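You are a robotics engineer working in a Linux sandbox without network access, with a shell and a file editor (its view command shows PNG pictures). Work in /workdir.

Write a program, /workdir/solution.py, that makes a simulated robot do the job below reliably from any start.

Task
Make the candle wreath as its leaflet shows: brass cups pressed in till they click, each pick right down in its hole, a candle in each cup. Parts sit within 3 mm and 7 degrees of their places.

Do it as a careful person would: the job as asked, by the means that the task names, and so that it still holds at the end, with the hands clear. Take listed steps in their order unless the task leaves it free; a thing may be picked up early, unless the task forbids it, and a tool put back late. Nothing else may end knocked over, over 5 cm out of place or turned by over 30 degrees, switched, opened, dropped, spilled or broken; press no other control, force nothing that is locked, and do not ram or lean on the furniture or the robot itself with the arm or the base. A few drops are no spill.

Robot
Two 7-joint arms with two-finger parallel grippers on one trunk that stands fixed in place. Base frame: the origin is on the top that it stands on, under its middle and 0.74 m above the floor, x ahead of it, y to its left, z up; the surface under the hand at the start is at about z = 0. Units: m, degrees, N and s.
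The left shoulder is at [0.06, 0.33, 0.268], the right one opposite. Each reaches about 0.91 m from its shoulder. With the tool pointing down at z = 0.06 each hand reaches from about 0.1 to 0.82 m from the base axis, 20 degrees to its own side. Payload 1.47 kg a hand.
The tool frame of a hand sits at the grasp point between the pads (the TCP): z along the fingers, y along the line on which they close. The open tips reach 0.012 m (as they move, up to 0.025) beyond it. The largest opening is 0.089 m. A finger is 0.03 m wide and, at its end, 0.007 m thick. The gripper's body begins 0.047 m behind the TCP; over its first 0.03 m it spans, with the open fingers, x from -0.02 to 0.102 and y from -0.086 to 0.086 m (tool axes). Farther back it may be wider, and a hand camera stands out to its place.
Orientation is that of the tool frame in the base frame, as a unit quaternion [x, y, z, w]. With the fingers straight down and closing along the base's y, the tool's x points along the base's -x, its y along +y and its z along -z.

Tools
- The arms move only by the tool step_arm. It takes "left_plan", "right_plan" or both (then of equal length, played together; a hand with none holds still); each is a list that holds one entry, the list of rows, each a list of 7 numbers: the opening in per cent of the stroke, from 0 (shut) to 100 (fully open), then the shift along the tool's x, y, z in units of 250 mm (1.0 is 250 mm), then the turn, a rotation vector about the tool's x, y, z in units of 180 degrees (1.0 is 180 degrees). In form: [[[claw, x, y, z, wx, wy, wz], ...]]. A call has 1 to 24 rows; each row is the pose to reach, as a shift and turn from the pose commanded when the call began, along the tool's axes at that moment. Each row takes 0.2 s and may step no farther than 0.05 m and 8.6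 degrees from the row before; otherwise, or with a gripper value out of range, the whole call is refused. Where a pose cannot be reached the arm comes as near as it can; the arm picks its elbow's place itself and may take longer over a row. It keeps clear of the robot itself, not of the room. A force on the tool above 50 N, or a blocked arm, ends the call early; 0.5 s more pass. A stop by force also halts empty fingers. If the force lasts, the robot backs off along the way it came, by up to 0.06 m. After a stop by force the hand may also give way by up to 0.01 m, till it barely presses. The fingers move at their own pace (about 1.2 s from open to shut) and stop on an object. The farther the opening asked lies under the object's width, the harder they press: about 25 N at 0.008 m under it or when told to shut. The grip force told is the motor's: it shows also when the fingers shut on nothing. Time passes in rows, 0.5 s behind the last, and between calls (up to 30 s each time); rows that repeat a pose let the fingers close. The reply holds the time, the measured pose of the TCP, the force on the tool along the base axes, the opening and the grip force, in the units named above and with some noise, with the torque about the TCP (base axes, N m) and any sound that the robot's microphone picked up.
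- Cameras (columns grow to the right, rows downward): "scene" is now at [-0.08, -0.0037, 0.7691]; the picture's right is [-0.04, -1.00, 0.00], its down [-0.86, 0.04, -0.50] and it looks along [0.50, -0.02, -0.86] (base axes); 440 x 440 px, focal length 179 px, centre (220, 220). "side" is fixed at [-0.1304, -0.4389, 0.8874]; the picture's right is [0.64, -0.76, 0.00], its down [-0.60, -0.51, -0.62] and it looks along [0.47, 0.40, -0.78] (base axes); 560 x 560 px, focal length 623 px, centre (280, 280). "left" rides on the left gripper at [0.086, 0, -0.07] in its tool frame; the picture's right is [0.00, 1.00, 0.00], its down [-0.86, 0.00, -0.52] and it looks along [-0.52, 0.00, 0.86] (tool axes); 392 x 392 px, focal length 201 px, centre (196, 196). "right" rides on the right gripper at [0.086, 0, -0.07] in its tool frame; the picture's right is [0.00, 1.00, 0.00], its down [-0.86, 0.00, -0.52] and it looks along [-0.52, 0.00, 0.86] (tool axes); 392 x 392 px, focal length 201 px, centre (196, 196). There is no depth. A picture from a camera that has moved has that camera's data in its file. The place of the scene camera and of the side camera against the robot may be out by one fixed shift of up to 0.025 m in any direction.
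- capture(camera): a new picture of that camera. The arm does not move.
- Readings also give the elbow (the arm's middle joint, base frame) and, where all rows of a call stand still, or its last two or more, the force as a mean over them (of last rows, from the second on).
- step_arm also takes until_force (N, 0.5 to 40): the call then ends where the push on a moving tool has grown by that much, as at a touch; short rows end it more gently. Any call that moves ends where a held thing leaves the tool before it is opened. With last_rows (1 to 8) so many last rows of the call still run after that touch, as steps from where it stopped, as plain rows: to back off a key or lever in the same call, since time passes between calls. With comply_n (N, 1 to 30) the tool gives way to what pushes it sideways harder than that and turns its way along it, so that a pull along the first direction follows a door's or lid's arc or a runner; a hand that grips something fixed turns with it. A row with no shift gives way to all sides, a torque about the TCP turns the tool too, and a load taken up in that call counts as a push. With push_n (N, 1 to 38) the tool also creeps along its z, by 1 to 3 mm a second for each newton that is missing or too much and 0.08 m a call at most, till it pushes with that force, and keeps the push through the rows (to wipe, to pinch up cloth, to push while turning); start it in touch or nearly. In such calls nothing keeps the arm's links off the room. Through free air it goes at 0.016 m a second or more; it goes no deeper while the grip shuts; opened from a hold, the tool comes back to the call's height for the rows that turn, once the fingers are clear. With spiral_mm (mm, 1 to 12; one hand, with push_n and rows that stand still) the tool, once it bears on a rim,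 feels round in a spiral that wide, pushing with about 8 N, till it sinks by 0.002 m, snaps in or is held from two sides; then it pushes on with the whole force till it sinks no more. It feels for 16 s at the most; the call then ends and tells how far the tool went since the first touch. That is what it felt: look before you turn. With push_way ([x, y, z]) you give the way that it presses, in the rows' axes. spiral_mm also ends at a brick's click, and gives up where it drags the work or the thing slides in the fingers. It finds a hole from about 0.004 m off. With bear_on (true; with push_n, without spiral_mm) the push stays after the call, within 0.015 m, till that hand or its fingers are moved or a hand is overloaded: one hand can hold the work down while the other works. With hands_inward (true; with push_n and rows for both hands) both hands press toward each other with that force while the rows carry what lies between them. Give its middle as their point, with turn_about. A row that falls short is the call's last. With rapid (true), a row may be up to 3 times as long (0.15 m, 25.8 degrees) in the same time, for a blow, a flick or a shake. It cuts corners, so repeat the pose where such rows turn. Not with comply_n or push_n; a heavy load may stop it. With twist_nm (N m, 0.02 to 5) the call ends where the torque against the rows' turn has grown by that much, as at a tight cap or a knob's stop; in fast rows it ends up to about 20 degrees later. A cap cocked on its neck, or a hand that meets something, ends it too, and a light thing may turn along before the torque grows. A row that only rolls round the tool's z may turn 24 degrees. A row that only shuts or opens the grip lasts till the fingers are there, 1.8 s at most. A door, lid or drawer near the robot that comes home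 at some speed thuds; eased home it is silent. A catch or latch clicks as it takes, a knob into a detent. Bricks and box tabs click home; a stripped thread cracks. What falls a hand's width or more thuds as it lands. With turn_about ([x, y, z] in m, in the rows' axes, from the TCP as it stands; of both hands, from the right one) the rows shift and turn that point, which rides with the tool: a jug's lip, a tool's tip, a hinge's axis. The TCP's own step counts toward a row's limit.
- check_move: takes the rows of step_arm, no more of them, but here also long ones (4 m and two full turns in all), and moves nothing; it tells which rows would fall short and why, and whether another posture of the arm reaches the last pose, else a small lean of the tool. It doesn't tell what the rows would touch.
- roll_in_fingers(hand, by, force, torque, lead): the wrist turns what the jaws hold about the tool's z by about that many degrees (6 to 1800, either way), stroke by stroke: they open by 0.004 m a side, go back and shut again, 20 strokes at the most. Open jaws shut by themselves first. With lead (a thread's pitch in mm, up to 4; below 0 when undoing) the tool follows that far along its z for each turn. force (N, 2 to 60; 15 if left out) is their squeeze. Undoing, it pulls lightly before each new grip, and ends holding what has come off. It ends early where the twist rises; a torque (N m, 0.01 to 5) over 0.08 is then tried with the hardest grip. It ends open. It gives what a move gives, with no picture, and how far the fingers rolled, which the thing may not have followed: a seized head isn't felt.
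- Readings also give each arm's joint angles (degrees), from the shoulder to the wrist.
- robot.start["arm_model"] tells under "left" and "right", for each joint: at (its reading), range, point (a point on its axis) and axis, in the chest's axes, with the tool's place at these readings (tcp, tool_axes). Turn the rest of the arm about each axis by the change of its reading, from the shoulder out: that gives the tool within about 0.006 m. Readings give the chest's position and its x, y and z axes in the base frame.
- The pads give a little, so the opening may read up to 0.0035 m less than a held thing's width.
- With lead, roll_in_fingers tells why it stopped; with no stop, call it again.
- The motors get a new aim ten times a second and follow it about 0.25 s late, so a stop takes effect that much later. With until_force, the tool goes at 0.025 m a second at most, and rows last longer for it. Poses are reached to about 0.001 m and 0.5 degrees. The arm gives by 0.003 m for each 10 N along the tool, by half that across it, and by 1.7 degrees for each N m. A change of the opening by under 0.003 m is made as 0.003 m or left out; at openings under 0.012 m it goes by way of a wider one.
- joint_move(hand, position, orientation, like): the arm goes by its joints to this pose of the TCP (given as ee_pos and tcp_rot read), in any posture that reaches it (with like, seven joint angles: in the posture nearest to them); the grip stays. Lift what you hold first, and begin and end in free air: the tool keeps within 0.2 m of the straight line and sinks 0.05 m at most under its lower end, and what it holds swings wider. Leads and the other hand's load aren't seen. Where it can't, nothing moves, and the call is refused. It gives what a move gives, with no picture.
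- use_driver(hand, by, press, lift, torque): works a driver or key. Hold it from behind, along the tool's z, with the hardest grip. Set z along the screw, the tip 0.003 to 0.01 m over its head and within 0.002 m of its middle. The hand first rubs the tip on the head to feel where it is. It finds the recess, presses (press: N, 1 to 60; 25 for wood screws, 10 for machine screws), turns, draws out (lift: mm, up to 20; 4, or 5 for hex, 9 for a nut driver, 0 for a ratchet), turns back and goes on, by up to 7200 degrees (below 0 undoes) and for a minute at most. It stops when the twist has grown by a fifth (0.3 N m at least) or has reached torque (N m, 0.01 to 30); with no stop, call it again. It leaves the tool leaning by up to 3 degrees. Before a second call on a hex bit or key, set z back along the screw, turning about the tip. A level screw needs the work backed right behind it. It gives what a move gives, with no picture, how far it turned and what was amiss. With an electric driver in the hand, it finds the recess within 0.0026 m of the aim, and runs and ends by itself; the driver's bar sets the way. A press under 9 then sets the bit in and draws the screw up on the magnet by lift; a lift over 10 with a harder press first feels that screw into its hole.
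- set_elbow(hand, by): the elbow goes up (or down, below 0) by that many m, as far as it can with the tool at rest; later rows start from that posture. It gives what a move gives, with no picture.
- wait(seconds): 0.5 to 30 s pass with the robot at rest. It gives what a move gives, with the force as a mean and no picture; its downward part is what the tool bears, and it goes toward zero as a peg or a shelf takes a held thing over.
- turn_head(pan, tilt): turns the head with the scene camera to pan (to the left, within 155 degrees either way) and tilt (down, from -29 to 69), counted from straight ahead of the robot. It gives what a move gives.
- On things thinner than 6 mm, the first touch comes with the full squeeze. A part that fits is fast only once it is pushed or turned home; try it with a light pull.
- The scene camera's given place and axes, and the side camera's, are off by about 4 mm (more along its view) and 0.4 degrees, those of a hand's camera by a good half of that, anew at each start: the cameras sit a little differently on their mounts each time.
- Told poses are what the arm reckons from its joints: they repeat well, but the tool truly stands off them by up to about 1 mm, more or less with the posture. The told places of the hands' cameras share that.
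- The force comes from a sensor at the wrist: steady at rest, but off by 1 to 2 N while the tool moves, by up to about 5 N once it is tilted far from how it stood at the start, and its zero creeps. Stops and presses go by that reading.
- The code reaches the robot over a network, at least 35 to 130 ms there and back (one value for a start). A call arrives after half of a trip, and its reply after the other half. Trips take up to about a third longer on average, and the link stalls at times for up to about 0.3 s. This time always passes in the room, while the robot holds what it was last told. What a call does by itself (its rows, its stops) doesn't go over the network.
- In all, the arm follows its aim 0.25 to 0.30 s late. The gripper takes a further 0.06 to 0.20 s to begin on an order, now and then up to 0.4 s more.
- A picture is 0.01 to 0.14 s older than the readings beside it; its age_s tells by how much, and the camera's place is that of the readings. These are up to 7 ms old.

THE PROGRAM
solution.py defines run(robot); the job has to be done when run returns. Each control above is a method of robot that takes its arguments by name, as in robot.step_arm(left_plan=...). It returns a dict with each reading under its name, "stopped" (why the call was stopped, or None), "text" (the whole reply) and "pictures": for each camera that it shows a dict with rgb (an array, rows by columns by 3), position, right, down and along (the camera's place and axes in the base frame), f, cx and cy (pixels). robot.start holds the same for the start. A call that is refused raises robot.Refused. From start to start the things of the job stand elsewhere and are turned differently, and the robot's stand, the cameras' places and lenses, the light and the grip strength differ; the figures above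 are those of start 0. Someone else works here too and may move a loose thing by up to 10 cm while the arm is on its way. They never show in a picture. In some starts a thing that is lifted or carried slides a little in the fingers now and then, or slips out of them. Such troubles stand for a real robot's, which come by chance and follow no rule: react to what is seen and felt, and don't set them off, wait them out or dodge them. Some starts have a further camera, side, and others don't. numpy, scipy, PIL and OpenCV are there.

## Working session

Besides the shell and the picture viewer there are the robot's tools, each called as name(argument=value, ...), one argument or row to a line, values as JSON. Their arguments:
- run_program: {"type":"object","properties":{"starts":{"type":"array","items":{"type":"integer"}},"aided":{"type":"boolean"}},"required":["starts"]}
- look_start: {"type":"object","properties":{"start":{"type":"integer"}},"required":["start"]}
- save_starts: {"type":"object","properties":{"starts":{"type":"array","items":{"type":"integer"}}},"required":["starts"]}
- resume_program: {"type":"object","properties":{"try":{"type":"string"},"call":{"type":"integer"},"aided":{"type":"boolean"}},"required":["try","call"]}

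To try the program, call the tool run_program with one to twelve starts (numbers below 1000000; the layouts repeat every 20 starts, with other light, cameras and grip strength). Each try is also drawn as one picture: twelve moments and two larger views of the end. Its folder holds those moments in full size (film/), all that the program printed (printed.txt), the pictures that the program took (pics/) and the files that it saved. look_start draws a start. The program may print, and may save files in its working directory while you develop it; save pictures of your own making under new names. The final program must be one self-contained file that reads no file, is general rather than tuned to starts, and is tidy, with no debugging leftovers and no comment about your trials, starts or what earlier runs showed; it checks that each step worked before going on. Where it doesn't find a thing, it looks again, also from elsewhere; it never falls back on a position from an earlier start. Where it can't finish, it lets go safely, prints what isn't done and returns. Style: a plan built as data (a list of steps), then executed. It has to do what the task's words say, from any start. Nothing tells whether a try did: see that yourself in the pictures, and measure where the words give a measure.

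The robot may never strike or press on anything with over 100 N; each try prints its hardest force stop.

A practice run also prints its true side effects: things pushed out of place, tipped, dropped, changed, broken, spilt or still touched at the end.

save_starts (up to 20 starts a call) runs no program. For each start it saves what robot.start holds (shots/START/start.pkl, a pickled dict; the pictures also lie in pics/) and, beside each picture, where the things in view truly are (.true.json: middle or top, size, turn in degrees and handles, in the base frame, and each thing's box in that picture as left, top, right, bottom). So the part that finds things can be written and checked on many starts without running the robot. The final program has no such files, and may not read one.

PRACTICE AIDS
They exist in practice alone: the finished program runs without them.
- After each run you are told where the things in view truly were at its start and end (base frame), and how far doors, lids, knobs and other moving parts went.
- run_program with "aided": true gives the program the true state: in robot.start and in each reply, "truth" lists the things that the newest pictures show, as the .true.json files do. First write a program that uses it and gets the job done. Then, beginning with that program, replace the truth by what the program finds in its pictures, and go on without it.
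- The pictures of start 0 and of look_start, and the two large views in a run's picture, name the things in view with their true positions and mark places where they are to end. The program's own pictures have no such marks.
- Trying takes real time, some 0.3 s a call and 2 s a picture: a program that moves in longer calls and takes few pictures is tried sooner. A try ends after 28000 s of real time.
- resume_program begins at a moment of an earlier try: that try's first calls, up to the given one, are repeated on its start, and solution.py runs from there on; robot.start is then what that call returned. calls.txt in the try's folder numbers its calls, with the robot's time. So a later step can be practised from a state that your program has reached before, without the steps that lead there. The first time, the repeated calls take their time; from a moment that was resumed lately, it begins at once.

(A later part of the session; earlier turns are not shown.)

View /workdir/v/end_022.png

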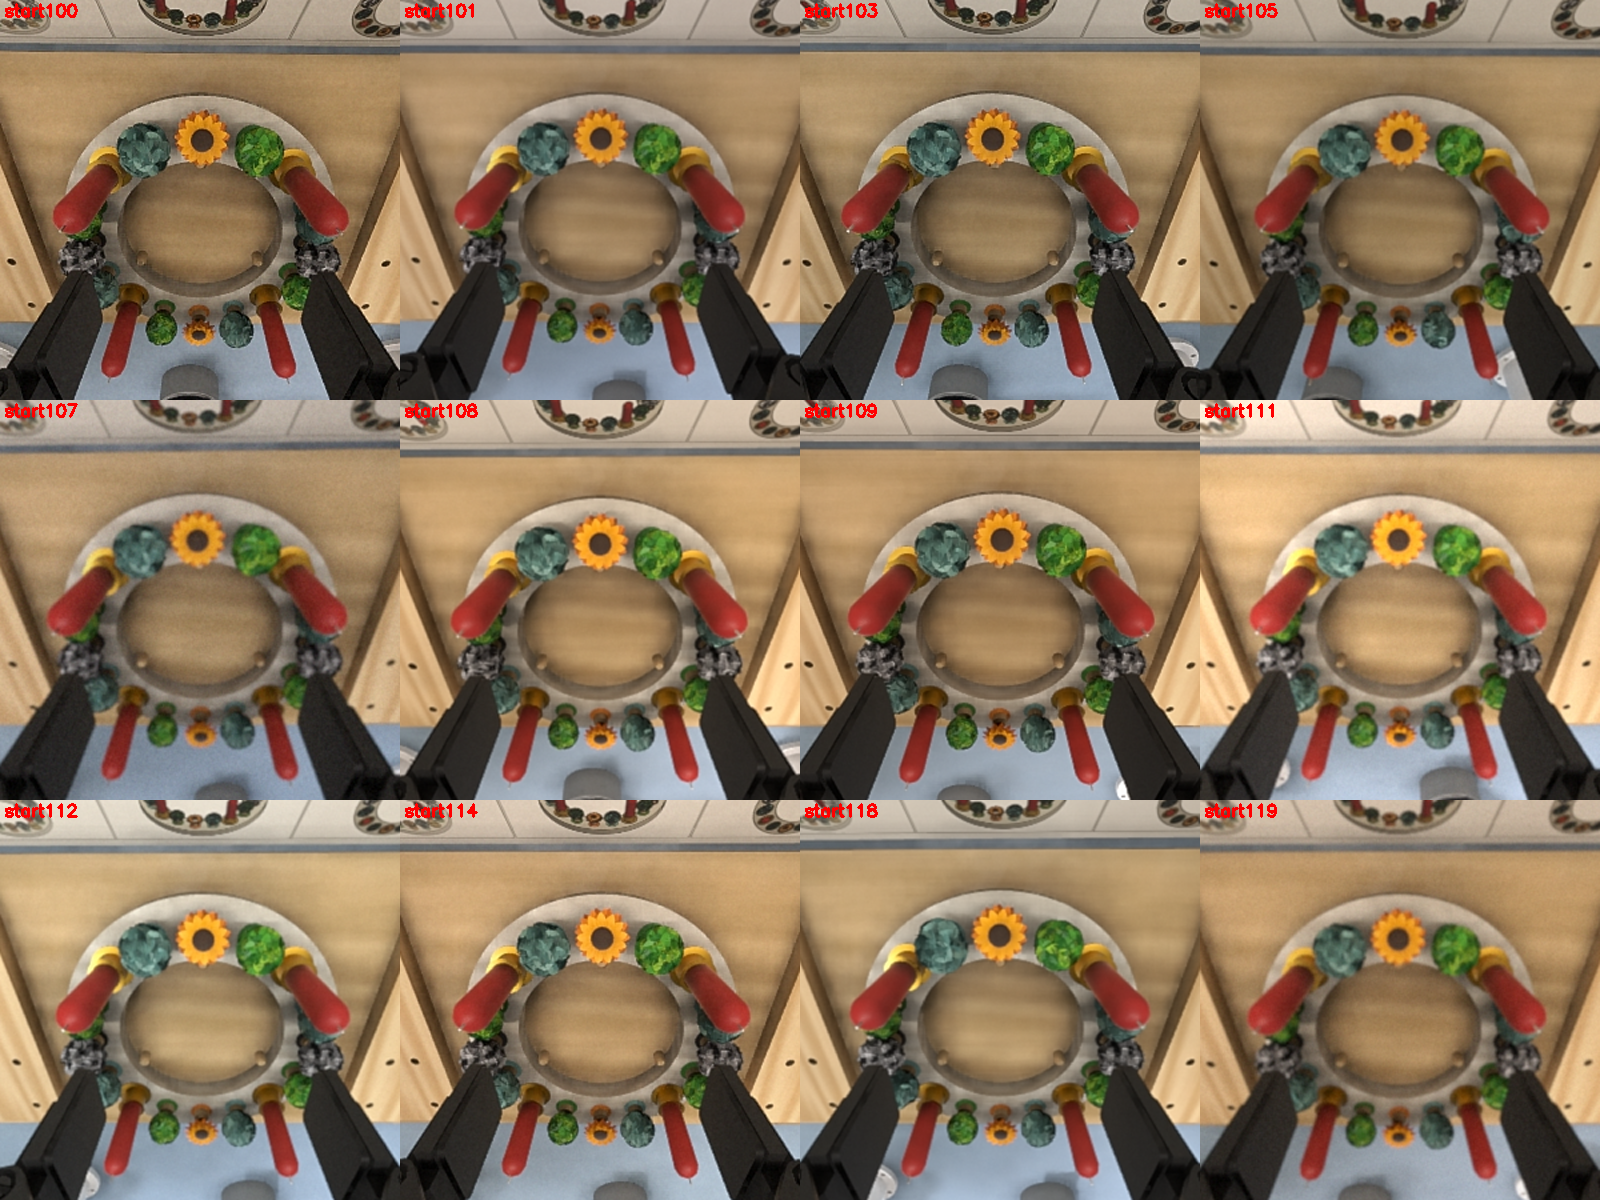

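```bash
cd /workdir; sed -n 1,520p solution.py
```

```text
"""Make the candle wreath: cups, then picks, then candles, in the leaflet's order.

The ring is found in the first pictures, and both hand cameras are calibrated on its marks. Parts
are found by laying their shapes over colour maps of the hand cameras' pictures. Each step of PLAN
takes one part to one hole, and is checked by the jaws, by touch and by a picture.
"""
import itertools
from collections import Counter, namedtuple

import cv2
import numpy as np
from scipy.optimize import least_squares
from scipy.spatial.transform import Rotation

# ---------------------------------------------------------------------------------- geometry

UP = np.array([0.0, 0.0, 1.0])
DOWN = np.diag([-1.0, 1.0, -1.0])  # tool axes with the fingers straight down


def turn(axis, degrees):
    return Rotation.from_euler(axis, degrees, degrees=True).as_matrix()


def twist(vector):
    return cv2.Rodrigues(np.asarray(vector, float))[0]


def norm(vectors):
    return np.sqrt(np.einsum("...i,...i", vectors, vectors))


def angle_between(a, b):
    return np.degrees(np.arccos(np.clip(a @ b, -1, 1)))


def aimed(azimuth, elevation):
    """Axes whose z points to this azimuth and elevation."""
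    return turn("z", azimuth) @ turn("y", 90 - elevation)


class Pose:
    """A frame with origin p and axes R."""

    def __init__(self, p, R=np.eye(3)):
        self.p, self.R = np.array(p, float), R

    @property
    def z(self):
        return self.R[:, 2]

    @property
    def yaw(self):
        return np.degrees(np.arctan2(self.R[1, 0], self.R[0, 0]))

    def out(self, points):
        return np.asarray(points) @ self.R.T + self.p

    def into(self, points):
        return (points - self.p) @ self.R

    def shifted(self, by):
        return Pose(self.p + by, self.R)

    def inverse(self):
        return Pose(-self.p @ self.R, self.R.T)

    def __matmul__(self, other):
        return Pose(self.out(other.p), self.R @ other.R)


class Box:
    """A box between two corners of a frame. Its colour is None where it isn't known."""

    def __init__(self, frame, low, high, colour=None):
        self.pose = frame @ Pose(np.add(low, high) / 2)
        self.half, self.colour = np.abs(np.subtract(high, low)) / 2, colour

    def distance(self, points):
        gap = np.abs(self.pose.into(points)) - self.half
        return norm(np.maximum(gap, 0)) + np.minimum(gap.max(-1), 0)

    def entry(self, eye, rays):
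        """How far each ray runs to the box; infinite where it misses."""
        way = np.tensordot(self.pose.R.T, rays.T, 1) + 1e-12
        start = self.pose.into(eye)
        near = np.max([-s / w - h / abs(w) for s, h, w in zip(start, self.half, way)], 0).T
        far = np.min([-s / w + h / abs(w) for s, h, w in zip(start, self.half, way)], 0).T
        return np.where((near < far) & (near > 0), near, np.inf)


class Piece:
    """A convex solid of revolution of one colour; its profile lists (height, radius)."""

    def __init__(self, colour, profile):
        self.colour, self.profile = colour, np.array(profile)
        self.height = self.profile[:, 0].mean()
        around = np.linspace(0, 2 * np.pi, 28, endpoint=False)
        self.points = np.array([(r * np.cos(a), r * np.sin(a), h) for h, r in profile for a in around])
        outline = np.array([(profile[0][0], 0), *profile, (profile[-1][0], 0)])
        sides = np.diff(outline, axis=0)
        self.normals = sides[:, ::-1] * (-1, 1) / norm(sides)[:, None]
        self.offsets = (self.normals * outline[:-1]).sum(1)

    def distance(self, points):
        section = np.stack([points[..., 2], norm(points[..., :2])], -1)
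        return (section @ self.normals.T - self.offsets).max(-1)


class Part:
    """A thing of some kind. Its origin is where it seats; its z points up when it is seated."""

    def __init__(self, kind, pose, state="loose"):
        self.kind, self.pose = kind, pose
        self.state = state  # loose, unsure (which way it points), racked, held, fallen or placed

    @property
    def centre(self):
        return self.pose.out(UP * self.kind.pieces[0].height)

    @property
    def points(self):
        return self.pose.out(np.concatenate([piece.points[::2] for piece in self.kind.pieces]))

    def distance(self, points):
        local = self.pose.into(points)
        return np.min([piece.distance(local) for piece in self.kind.pieces], 0)

    def entry(self, eye, rays, margin=0.001):
        """How far each ray runs to the part, grown by a margin; infinite where it misses."""
        radius = norm(self.points - self.centre).max() + margin
        along = rays @ (self.centre - eye)
        near = norm(eye + rays * along[..., None] - self.centre) < radius
        depths = along[near][:, None] + np.arange(-radius, radius, 0.002)
        inside = self.distance(eye + rays[near][:, None] * depths[..., None]) < margin
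        result = np.full(along.shape, np.inf)
        result[near] = np.where(inside, depths, np.inf).min(-1)
        return result


# ---------------------------------------------------------------------------------- the kit

class Kind:
    """A kind of part. Its first piece is its main one, and its first grip is the one to seat it
    with. It sinks by `sink` into its socket. It can be laid down at the elevations in `rests`, the
    handiest first, and may also be found at those in `perches`."""

    def __init__(self, name, pieces, grips=(), sink=0, rests=(), perches=()):
        self.name, self.pieces, self.colour = name, pieces, pieces[0].colour
        self.grips, self.sink, self.rests, self.perches = grips, sink, rests, perches


# The height on the part's axis, its width there, and how far past that point the fingertips may go.
Grip = namedtuple("Grip", "height width depths")
FIRM = 0.004  # the least depth of a grip that a part is seated with

STEM = [Piece("wood", [(0, 0.008), (0.009, 0.008)]),
        Piece("wood", [(-0.017, 0.002), (-0.012, 0.0035), (0.014, 0.0035)])]
BALL_HEIGHT = 0.031
BALL = [(BALL_HEIGHT + 0.0185 * np.sin(a), 0.0185 * np.cos(a)) for a in np.radians(range(-80, 81, 20))]
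BY_COLLAR = Grip(0.003, 0.016, (0.006, 0.004, 0.001))


def ball_pick(name, colour):
    by_ball = Grip(BALL_HEIGHT, 0.037, (0.009, 0.007, 0.005, 0.002, -0.001, -0.004))
    return Kind(name, [Piece(colour, BALL), *STEM], [by_ball, BY_COLLAR], 0.017, (20,))


BOXWOOD = ball_pick("boxwood pick", "green")
EUCALYPTUS = ball_pick("eucalyptus pick", "teal")
POMPOM = ball_pick("pompom pick", "grey")
BALL_PICKS = (BOXWOOD, EUCALYPTUS, POMPOM)
SUNFLOWER = Kind("sunflower pick",
                 [Piece("gold", [(0.030, 0.0185), (0.033, 0.0185)]),
                  Piece("dark", [(0.033, 0.008), (0.038, 0.005)]),
                  Piece("green", [(0.028, 0.0105), (0.030, 0.012)]),
                  Piece("green", [(0.014, 0.004), (0.028, 0.009)]), *STEM],
                 [Grip(0.031, 0.039, (0.008, 0.006, 0.004, 0.001, -0.003, -0.006)), BY_COLLAR],
                 0.017, (20,), (90, 55, -20, -90))
CUP = Kind("brass cup",
           [Piece("gold", [(0.002, 0.0144), (0.0242, 0.0144)]),
            Piece("gold", [(0.0005, 0.0192), (0.0025, 0.0192)]),
            Piece("gold", [(-0.0115, 0.003), (-0.008, 0.0052), (0.001, 0.0052)])],
           [Grip(0.016, 0.0294, (0.010, 0.008, 0.006, 0.004, 0.001, -0.002)), Grip(-0.007, 0.0104, (0.004,))],
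           0.0115, (44, -12), (90, -90))
CANDLE = Kind("candle",
              [Piece("red", [(0, 0.0095), (0.004, 0.011), (0.081, 0.011), (0.089, 0.007), (0.092, 0.002)])],
              [Grip(height, 0.022, (0.012, 0.009, 0.006, 0.002, -0.001)) for height in (0.068, 0.045, 0.018)],
              0.018, (90, 0), (40,))

# The ring's sixteen holes, counted from the one farthest from the robot, and what goes in each.
PATTERN = [SUNFLOWER, EUCALYPTUS, CUP, BOXWOOD, POMPOM, EUCALYPTUS, CUP, BOXWOOD] * 2
RING_TOP, RING_INNER, RING_OUTER, HOLE_CIRCLE, MARK_RADIUS = 0.032, 0.085, 0.1375, 0.111, 0.013
CUP_FLOOR = 0.007

# Where each kind seats in the rack on the ring's left; the right one is its mirror image.
RACK = [(kind, (x, y, z)) for kind, z, places in [
    (BOXWOOD, 0.028, [(-0.105, 0.21), (-0.105, 0.28)]),
    (EUCALYPTUS, 0.028, [(-0.035, 0.21), (-0.035, 0.28)]),
    (SUNFLOWER, 0.028, [(0.035, 0.21)]),
    (POMPOM, 0.028, [(0.035, 0.28)]),
    (CANDLE, 0.009, [(0.105, 0.21), (0.105, 0.28)]),
    (CUP, 0.028, [(-0.035, 0.35), (0.035, 0.35)])] for x, y in places]

KINDS = (CUP, BOXWOOD, EUCALYPTUS, SUNFLOWER, POMPOM, CANDLE)  # in the leaflet's order
Step = namedtuple("Step", "kind hole")
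PLAN = [Step(kind, hole) for kind in KINDS
        for hole, marked in enumerate(PATTERN) if marked is (CUP if kind is CANDLE else kind)]


def mark_of(hole):
    """The hole with the disc printed round it, as a flat kind."""
    if PATTERN[hole] is CUP:
        discs = [("dark", 0.0056)]
    else:
        discs = [(PATTERN[hole].colour, MARK_RADIUS), ("white", 0.0055), ("dark", 0.004)]
    pieces = [Piece(colour, [(n * 1e-5, r), ((n + 1) * 1e-5, r)]) for n, (colour, r) in enumerate(discs)]
    return Kind("mark", pieces)


MARKS = [mark_of(hole) for hole in range(16)]
HOLES = np.array([turn("z", 22.5 * hole) @ (HOLE_CIRCLE, 0, RING_TOP) for hole in range(16)])


class Scene:
    """The bench, the ring and the parts, as far as they are known."""

    def __init__(self, bench):
        """The bench's frame lies on the table under the middle of the board."""
        self.bench, self.ring, self.parts = bench, bench, []
        base, leaflet = Pose((0, 0, 0)), bench @ Pose((0.17, 0, 0), turn("y", 31))
        self.boxes = [
            Box(bench, (-0.42, -0.635, -0.1), (0.36, 0.65, 0), "table"),
            Box(bench, (-0.165, -0.4, 0), (0.165, 0.4, 0.008), "wood"),
            Box(bench, (-0.133, 0.181, 0), (0.133, 0.379, 0.028), "wood"),
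            Box(bench, (-0.133, -0.379, 0), (0.133, -0.181, 0.028), "wood"),
            Box(leaflet, (-0.003, -0.213, 0), (0.2, 0.213, 0.335)),
            Box(bench, (-1, -1, -1), (1, -0.625, 2)),  # side wall
            Box(bench, (0.36, -1, -1), (1, 1, 2)),  # back wall
            Box(bench, (0.16, -1, 0.66), (1, 1, 2)),  # shelf
            Box(base, (-0.06, -0.06, 0), (0.11, 0.06, 0.17)),  # foot of the camera mast
            Box(base, (-0.04, -0.04, 0), (0.04, 0.04, 0.8)),
            Box(base, (-0.01, 0.26, 0), (0.13, 0.40, 0.33)),  # shoulders
            Box(base, (-0.01, -0.40, 0), (0.13, -0.26, 0.33))]

    def seat(self, step):
        """The pose that this step's part has when it is home."""
        return Pose(self.ring.out(HOLES[step.hole]) + UP * CUP_FLOOR * (step.kind is CANDLE))

    def clearance(self, balls, without=()):
        """How far each ball (x, y, z, radius) is from the nearest thing, as far as that matters."""
        points, local = balls[..., :3], self.ring.into(balls[..., :3])
        radius = norm(local[..., :2])
        result = np.max([RING_INNER - radius, radius - RING_OUTER, local[..., 2] - RING_TOP], 0)
        middle = points.reshape(-1, 3).mean(0)
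        reach = (norm(points - middle) + balls[..., 3]).max() + 0.03
        for box in self.boxes:
            if box.distance(middle) < reach:
                result = np.minimum(result, box.distance(points))
        for part in self.parts:
            if part.state != "held" and part not in without and part.distance(middle) < reach:
                near = norm(points - part.centre) < balls[..., 3] + 0.075
                result[near] = np.minimum(result[near], part.distance(points[near]))
        return result - balls[..., 3]

    def cast(self, eye, rays, parts, marks=True):
        """The colour (its number, or -1 if unknown) and the depth that each ray sees, with these parts."""
        colour, depth = np.full(rays.shape[:-1], -1), np.full(rays.shape[:-1], np.inf)

        def paint(hit, name):
            colour[hit < depth] = COLOURS.index(name) if name else -1
            np.minimum(depth, hit, out=depth)

        for box in self.boxes:
            paint(box.entry(eye, rays), box.colour)
        for height in (0.01, 0.017, 0.024, RING_TOP):
            hit = (height - eye[2]) / np.minimum(rays[..., 2], -1e-6)
            spot = self.ring.into(eye + rays * hit[..., None])
            on = (norm(spot[..., :2]) > RING_INNER) & (norm(spot[..., :2]) < RING_OUTER)
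            paint(np.where(on, hit, np.inf), "white" if height == RING_TOP else "shade")
        for centre, mark in zip(HOLES, MARKS) if marks else ():
            disc = mark.pieces[0]
            paint(np.where(norm(spot - centre) < disc.profile[0, 1], hit - 1e-5, np.inf), disc.colour)
        for part in parts:
            paint(part.entry(eye, rays), part.kind.colour)
        return colour, depth


# ---------------------------------------------------------------------------------- seeing

# Shades of each colour, with the ring's top as white: the mean and the spread of
# (log red/green, log blue/green, log green).
SHADES = {
    "table": [((-0.14, 0.17, -0.35), (0.035, 0.05, 0.35))],
    "wood": [((0.12, -0.21, -0.25), (0.035, 0.06, 0.25)), ((0.16, -0.27, -0.8), (0.045, 0.08, 0.3))],
    "white": [((0.0, 0.0, 0.0), (0.03, 0.04, 0.25))],
    "shade": [((0.08, -0.1, -0.75), (0.035, 0.05, 0.3))],
    "dark": [((0.15, -0.24, -1.7), (0.08, 0.13, 0.35))],
    "gold": [((0.41, -0.9, -0.35), (0.07, 0.2, 0.2)), ((0.3, -1.15, -0.7), (0.09, 0.25, 0.4)),
             ((0.45, -1.7, -1.3), (0.12, 0.35, 0.45)), ((0.55, -1.0, -2.1), (0.15, 0.3, 0.4)),
             ((0.15, -0.75, -0.1), (0.08, 0.15, 0.25)), ((0.02, -0.4, 0.25), (0.04, 0.15, 0.15))],
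    "green": [((-0.52, -0.72, -0.45), (0.12, 0.16, 0.25)), ((-0.42, -0.8, -1.1), (0.17, 0.22, 0.5))],
    "teal": [((-0.3, 0.04, -0.12), (0.05, 0.04, 0.2)), ((-0.31, 0.0, -0.7), (0.06, 0.05, 0.35)),
             ((-0.25, -0.04, -1.4), (0.08, 0.07, 0.35))],
    "grey": [((-0.01, 0.07, -0.9), (0.035, 0.045, 0.4)), ((0.02, 0.04, -1.6), (0.05, 0.06, 0.45))],
    "red": [((0.93, -0.13, -1.4), (0.15, 0.13, 0.4)), ((0.55, -0.05, -0.9), (0.13, 0.1, 0.3))]}
COLOURS = list(SHADES)

Match = namedtuple("Match", "score seen")


class View:
    """A picture and its camera. `error` corrects the told camera pose; `hand` hides some of it."""

    def __init__(self, picture, error=np.zeros(6), white=200.0, hand=()):
        axes = np.stack([picture[name] for name in ("right", "down", "along")], 1)
        self.told = Pose(picture["position"], Rotation.from_matrix(axes).as_matrix())
        self.focal, self.middle = picture["f"], np.array([picture["cx"], picture["cy"]]) - 0.5
        self.rgb = cv2.GaussianBlur(picture["rgb"].astype(np.float32), (0, 0), 0.6)
        self.size = np.array(self.rgb.shape[1::-1])
        self.white, self.hand = white, hand
        self.correct(error)

    def correct(self, error):
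        self.camera = self.told @ Pose(error[:3], twist(error[3:]))

    def project(self, points):
        local = self.camera.into(points)
        return local[..., :2] / np.maximum(local[..., 2:], 0.01) * self.focal + self.middle

    def rays(self, pixels):
        flat = (pixels - self.middle) / self.focal
        local = np.concatenate([flat, np.ones_like(flat[..., :1])], -1)
        return local / norm(local)[..., None] @ self.camera.R.T

    def sample(self, points):
        """The colours at a grid of points."""
        return cv2.remap(self.rgb, self.project(points).astype(np.float32), None, cv2.INTER_LINEAR,
                         borderMode=cv2.BORDER_REPLICATE)

    def misfit(self, pixels):
        """For each colour, how badly these pixels fit it."""
        level = np.log(self.rgb[pixels[..., 1], pixels[..., 0]] / self.white + 0.03)
        red, green, blue = np.moveaxis(level, -1, 0)
        tone = np.stack([red - green, blue - green, green], -1)
        gaps = [np.min([norm((tone - mean) / spread) for mean, spread in shades], 0)
                for shades in SHADES.values()]
        return np.minimum(3 * np.log1p(np.square(gaps) / 4), 8)


class Patch:
    """A window of a view that tells, pixel by pixel, what speaks for a colour (up to 1) or against
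    it (down to -1), beyond what the scene already explains. It surrounds a part, if one is given."""

    def __init__(self, view, scene, part=None, margin=0.008):
        self.view, low, high, self.stride = view, np.zeros(2), view.size, 2
        if part:
            outline = view.project(part.points)
            border = margin * view.focal / norm(part.centre - view.camera.p) + 4
            low = np.clip(outline.min(0) - border, 0, view.size - 2)
            high = np.clip(outline.max(0) + border, low + 2, view.size)
            self.stride = 1 + int(np.sqrt(np.prod(high - low)) / 110)
        spans = [np.arange(int(a), int(b), self.stride) for a, b in zip(low, high)]
        self.pixels = np.stack(np.meshgrid(*spans), -1)
        eye, rays = view.camera.p, view.rays(self.pixels)
        others = [other for other in scene.parts if other is not part]
        colour, depth = scene.cast(eye, rays, others, not part or part.kind.name != "mark")
        for box in view.hand:
            colour[np.isfinite(box.entry(eye, rays))] = -1
        if part:
            front = part.entry(eye, rays, 0.003)
            colour[np.isfinite(front) & (front > depth + 0.002)] = -1
        self.known, self.misfit = colour >= 0, view.misfit(self.pixels)
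        self.expected = np.array([cv2.dilate(np.uint8(colour == n), np.ones((3, 3))) > 0
                                  for n in range(len(COLOURS))])
        self.cache = {}

    def odds(self, colour):
        if colour not in self.cache:
            n = COLOURS.index(colour)
            others = self.misfit + np.where(self.expected, 0, 2.5)
            others[n][~self.expected[n]] = np.inf
            self.cache[colour] = np.clip((others.min(0) - self.misfit[n]) / 2.5, -1, 1) * self.known
        return self.cache[colour]

    def cover(self, kind, pose, blur=1.5, grow=0.0):
        """For each of the kind's colours, how far it covers each pixel in this pose."""
        free, result = 1.0, {}
        toward = pose.z @ (self.view.camera.p - pose.p)
        for piece in sorted(kind.pieces, key=lambda piece: -piece.height * toward):
            points = self.view.project(pose.out(piece.points))
            hull = points[cv2.convexHull(points.astype(np.float32), returnPoints=False)[:, 0]]
            sides = np.roll(hull, -1, 0) - hull
            normals = sides[:, ::-1] * (1, -1) / (norm(sides)[:, None] + 1e-9)
            across = normals[:, :1] * self.pixels[0, :, 0] - (normals * hull).sum(1)[:, None]
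            outside = (across[:, None] + (normals[:, 1:] * self.pixels[:, 0, 1])[..., None]).max(0)
            share = np.clip(0.5 - (outside - grow) / (blur * self.stride), 0, 1)
            result[piece.colour] = result.get(piece.colour, 0) + free * share
            free = free * (1 - share)
        return result

    def gain(self, kind, pose):
        """How much of the window the part would explain in this pose."""
        return sum((share * self.odds(colour)).sum() for colour, share in self.cover(kind, pose).items())


def match(kind, pose, patches, colour=None):
    """How well the part's (main) colour fills its outline and no more, and how much of it shows."""
    colour, hit, wrong, seen = colour or kind.colour, 0.0, 1e-9, 0.0
    for patch in patches:
        odds, cover = patch.odds(colour), patch.cover(kind, pose)
        rim = sum(patch.cover(kind, pose, grow=5).values()) - sum(cover.values())
        weight = 1 / max(cover[colour].sum(), 100)
        hit += weight * (cover[colour] * np.maximum(odds, 0)).sum()
        wrong += weight * (cover[colour] * np.maximum(-odds, 0) + rim * np.maximum(odds, 0)).sum()
        seen = max(seen, weight * (cover[colour] * np.abs(odds)).sum())
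    return Match(hit / (hit + wrong), seen)


def fit(kind, pose, patches, shifts, tilts=(0, 0, 0), axes=np.eye(3), blurs=(4, 1.5)):
    """The pose that suits the patches best, within these spreads (m, degrees) along the axes."""
    spread = np.concatenate([shifts, np.radians(tilts), [0.5]])
    free, pivot = spread > 0, pose.out(UP * kind.pieces[0].height)

    def posed(x):
        change = np.zeros(7)
        change[free] = x * spread[free]
        rotation = twist(axes @ change[3:6])
        return Pose(pivot + axes @ change[:3] + rotation @ (pose.p - pivot), rotation @ pose.R), change[6]

    def residuals(x, blur):
        trial, grow = posed(x)
        return np.concatenate([x] + [
            (0.4 * patch.stride * np.sqrt(np.abs(odds)) * (share - (odds > 0))).ravel()
            for patch in patches for colour, share in patch.cover(kind, trial, blur, grow).items()
            for odds in [patch.odds(colour)]])

    x = np.zeros(free.sum())
    for blur in blurs:
        for _ in range(12):
            now = residuals(x, blur)
            slopes = np.array([(residuals(x + 1e-3 * way, blur) - now) / 1e-3 for way in np.eye(len(x))])
            step = -np.linalg.solve(slopes @ slopes.T, slopes @ now)
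            best = min((1, 2.5), key=lambda gain: np.sum(residuals(x + gain * step, blur) ** 2))
            x = x + best * step
            if np.sum((step @ slopes) ** 2) < 0.05 * blur:
                break
    return posed(x)[0]


def ball_at(centre, colour):
    return Part(Kind("ball", [Piece(colour, BALL)]), Pose(centre - UP * BALL_HEIGHT))


def locate(colour, point, views, scene):
    """The middle of a thing of this colour that lies near the point."""
    patches = [Patch(view, scene, ball_at(point, colour), 0.055) for view in views]
    span = np.arange(-0.036, 0.037, 0.004)
    shifts = np.array(list(itertools.product(span, span, span))).reshape(len(span), -1, 3)
    votes = -5 * norm(shifts)
    for patch in patches:
        size = 0.01 * patch.view.focal / norm(point - patch.view.camera.p) / patch.stride
        odds = cv2.GaussianBlur(np.maximum(patch.odds(colour), 0), (0, 0), size)
        pixels = (patch.view.project(point + shifts) - patch.pixels[0, 0]) / patch.stride
        votes += np.sqrt(cv2.remap(odds, pixels.astype(np.float32), None, cv2.INTER_LINEAR))
    ball = ball_at(point + shifts.reshape(-1, 3)[votes.argmax()], colour)
    return fit(ball.kind, ball.pose, patches, (0.01,) * 3, blurs=(3,)).out(UP * BALL_HEIGHT)


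def find_stem(kind, centre, views, scene):
    """The axes of a ball pick. Its stem shows as a bright ridge, and as wood where none is expected."""
    ways = np.array([aimed(137.5 * n, np.degrees(np.arcsin(1 - n / 400))) for n in np.arange(0.5, 800)])
    heights = np.concatenate([np.linspace(-0.013, -0.003, 5), np.linspace(0.001, 0.009, 5)])
    radii = np.where(heights < 0, 0.0035, 0.008)[:, None]
    spine = centre + ways[:, None, :, 2] * (heights - BALL_HEIGHT)[:, None]
    gaps = scene.clearance(np.dstack([spine, np.broadcast_to(radii, (*spine.shape[:2], 1))]))
    scores = np.where(gaps.min(1) > -0.005, 0.0, -np.inf)
    parts = [*scene.parts, ball_at(centre, kind.colour)]
    for view in views:
        eye = view.camera.p
        side = np.cross(ways[:, None, :, 2], (centre - eye) / norm(centre - eye))
        level = [np.log(view.sample(spine + side / norm(side)[..., None] * offset)[..., 0] + 15)
                 for offset in (radii - 0.0018, radii + 0.002, 0.0018 - radii, -0.002 - radii)]
        ridge = np.tanh(np.minimum(level[0] - level[1], level[2] - level[3]) / 0.15) * norm(side)
        colour, depth = scene.cast(eye, (spine - eye) / norm(spine - eye)[..., None], parts)
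        misfit = view.misfit(np.clip(view.project(spine).round().astype(int), 0, view.size - 1))
        wood = (np.take_along_axis(misfit, colour[None], 0)[0] - misfit[COLOURS.index("wood")]) * (colour >= 0)
        scores += ((ridge + np.clip(wood / 2.5, -1, 1)) * (depth > norm(spine - eye) - 0.003)).mean(1)
    return ways[scores.argmax()]


def fit_loose(kind, point, views, scene):
    """The pose of a part that lies near this point in any way, its match and how much it explains."""
    height, centre = kind.pieces[0].height, locate(kind.colour, point, views, scene)
    if kind in BALL_PICKS:
        ways = [find_stem(kind, centre, views, scene)]
    else:
        ways = [aimed(azimuth, elevation) for elevation in (*kind.rests, *kind.perches)
                for azimuth in range(0, 360, 20 if abs(elevation) < 90 else 360)]
    poses = [Pose(centre - height * R[:, 2], R) for R in ways]
    patches = [Patch(view, scene, ball_at(centre, kind.colour), 0.045 if kind is CANDLE else 0.025)
               for view in views]

    def gain(pose):
        return sum(patch.gain(kind, pose) * patch.stride ** 2 for patch in patches)

    distinct = []
    for pose in sorted(poses, key=gain, reverse=True):
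        if len(distinct) < 5 and all(angle_between(pose.z, other.z) > 50 for other in distinct):
            distinct.append(pose)
    if len(distinct) > 1:
        distinct = [fit(kind, pose, patches, (0.01,) * 3, (25,) * 3, blurs=(3,)) for pose in distinct]
    pose = max(distinct, key=gain)
    close = [Patch(view, scene, Part(kind, pose)) for view in views]
    pose = fit(kind, pose, close, (0.005,) * 3, (10,) * 3, blurs=(1.5,))
    return pose, match(kind, pose, close), gain(pose)


def blobs(patch, colour, scene):
    """Where patches of this colour lie that the scene doesn't explain, the largest first."""
```

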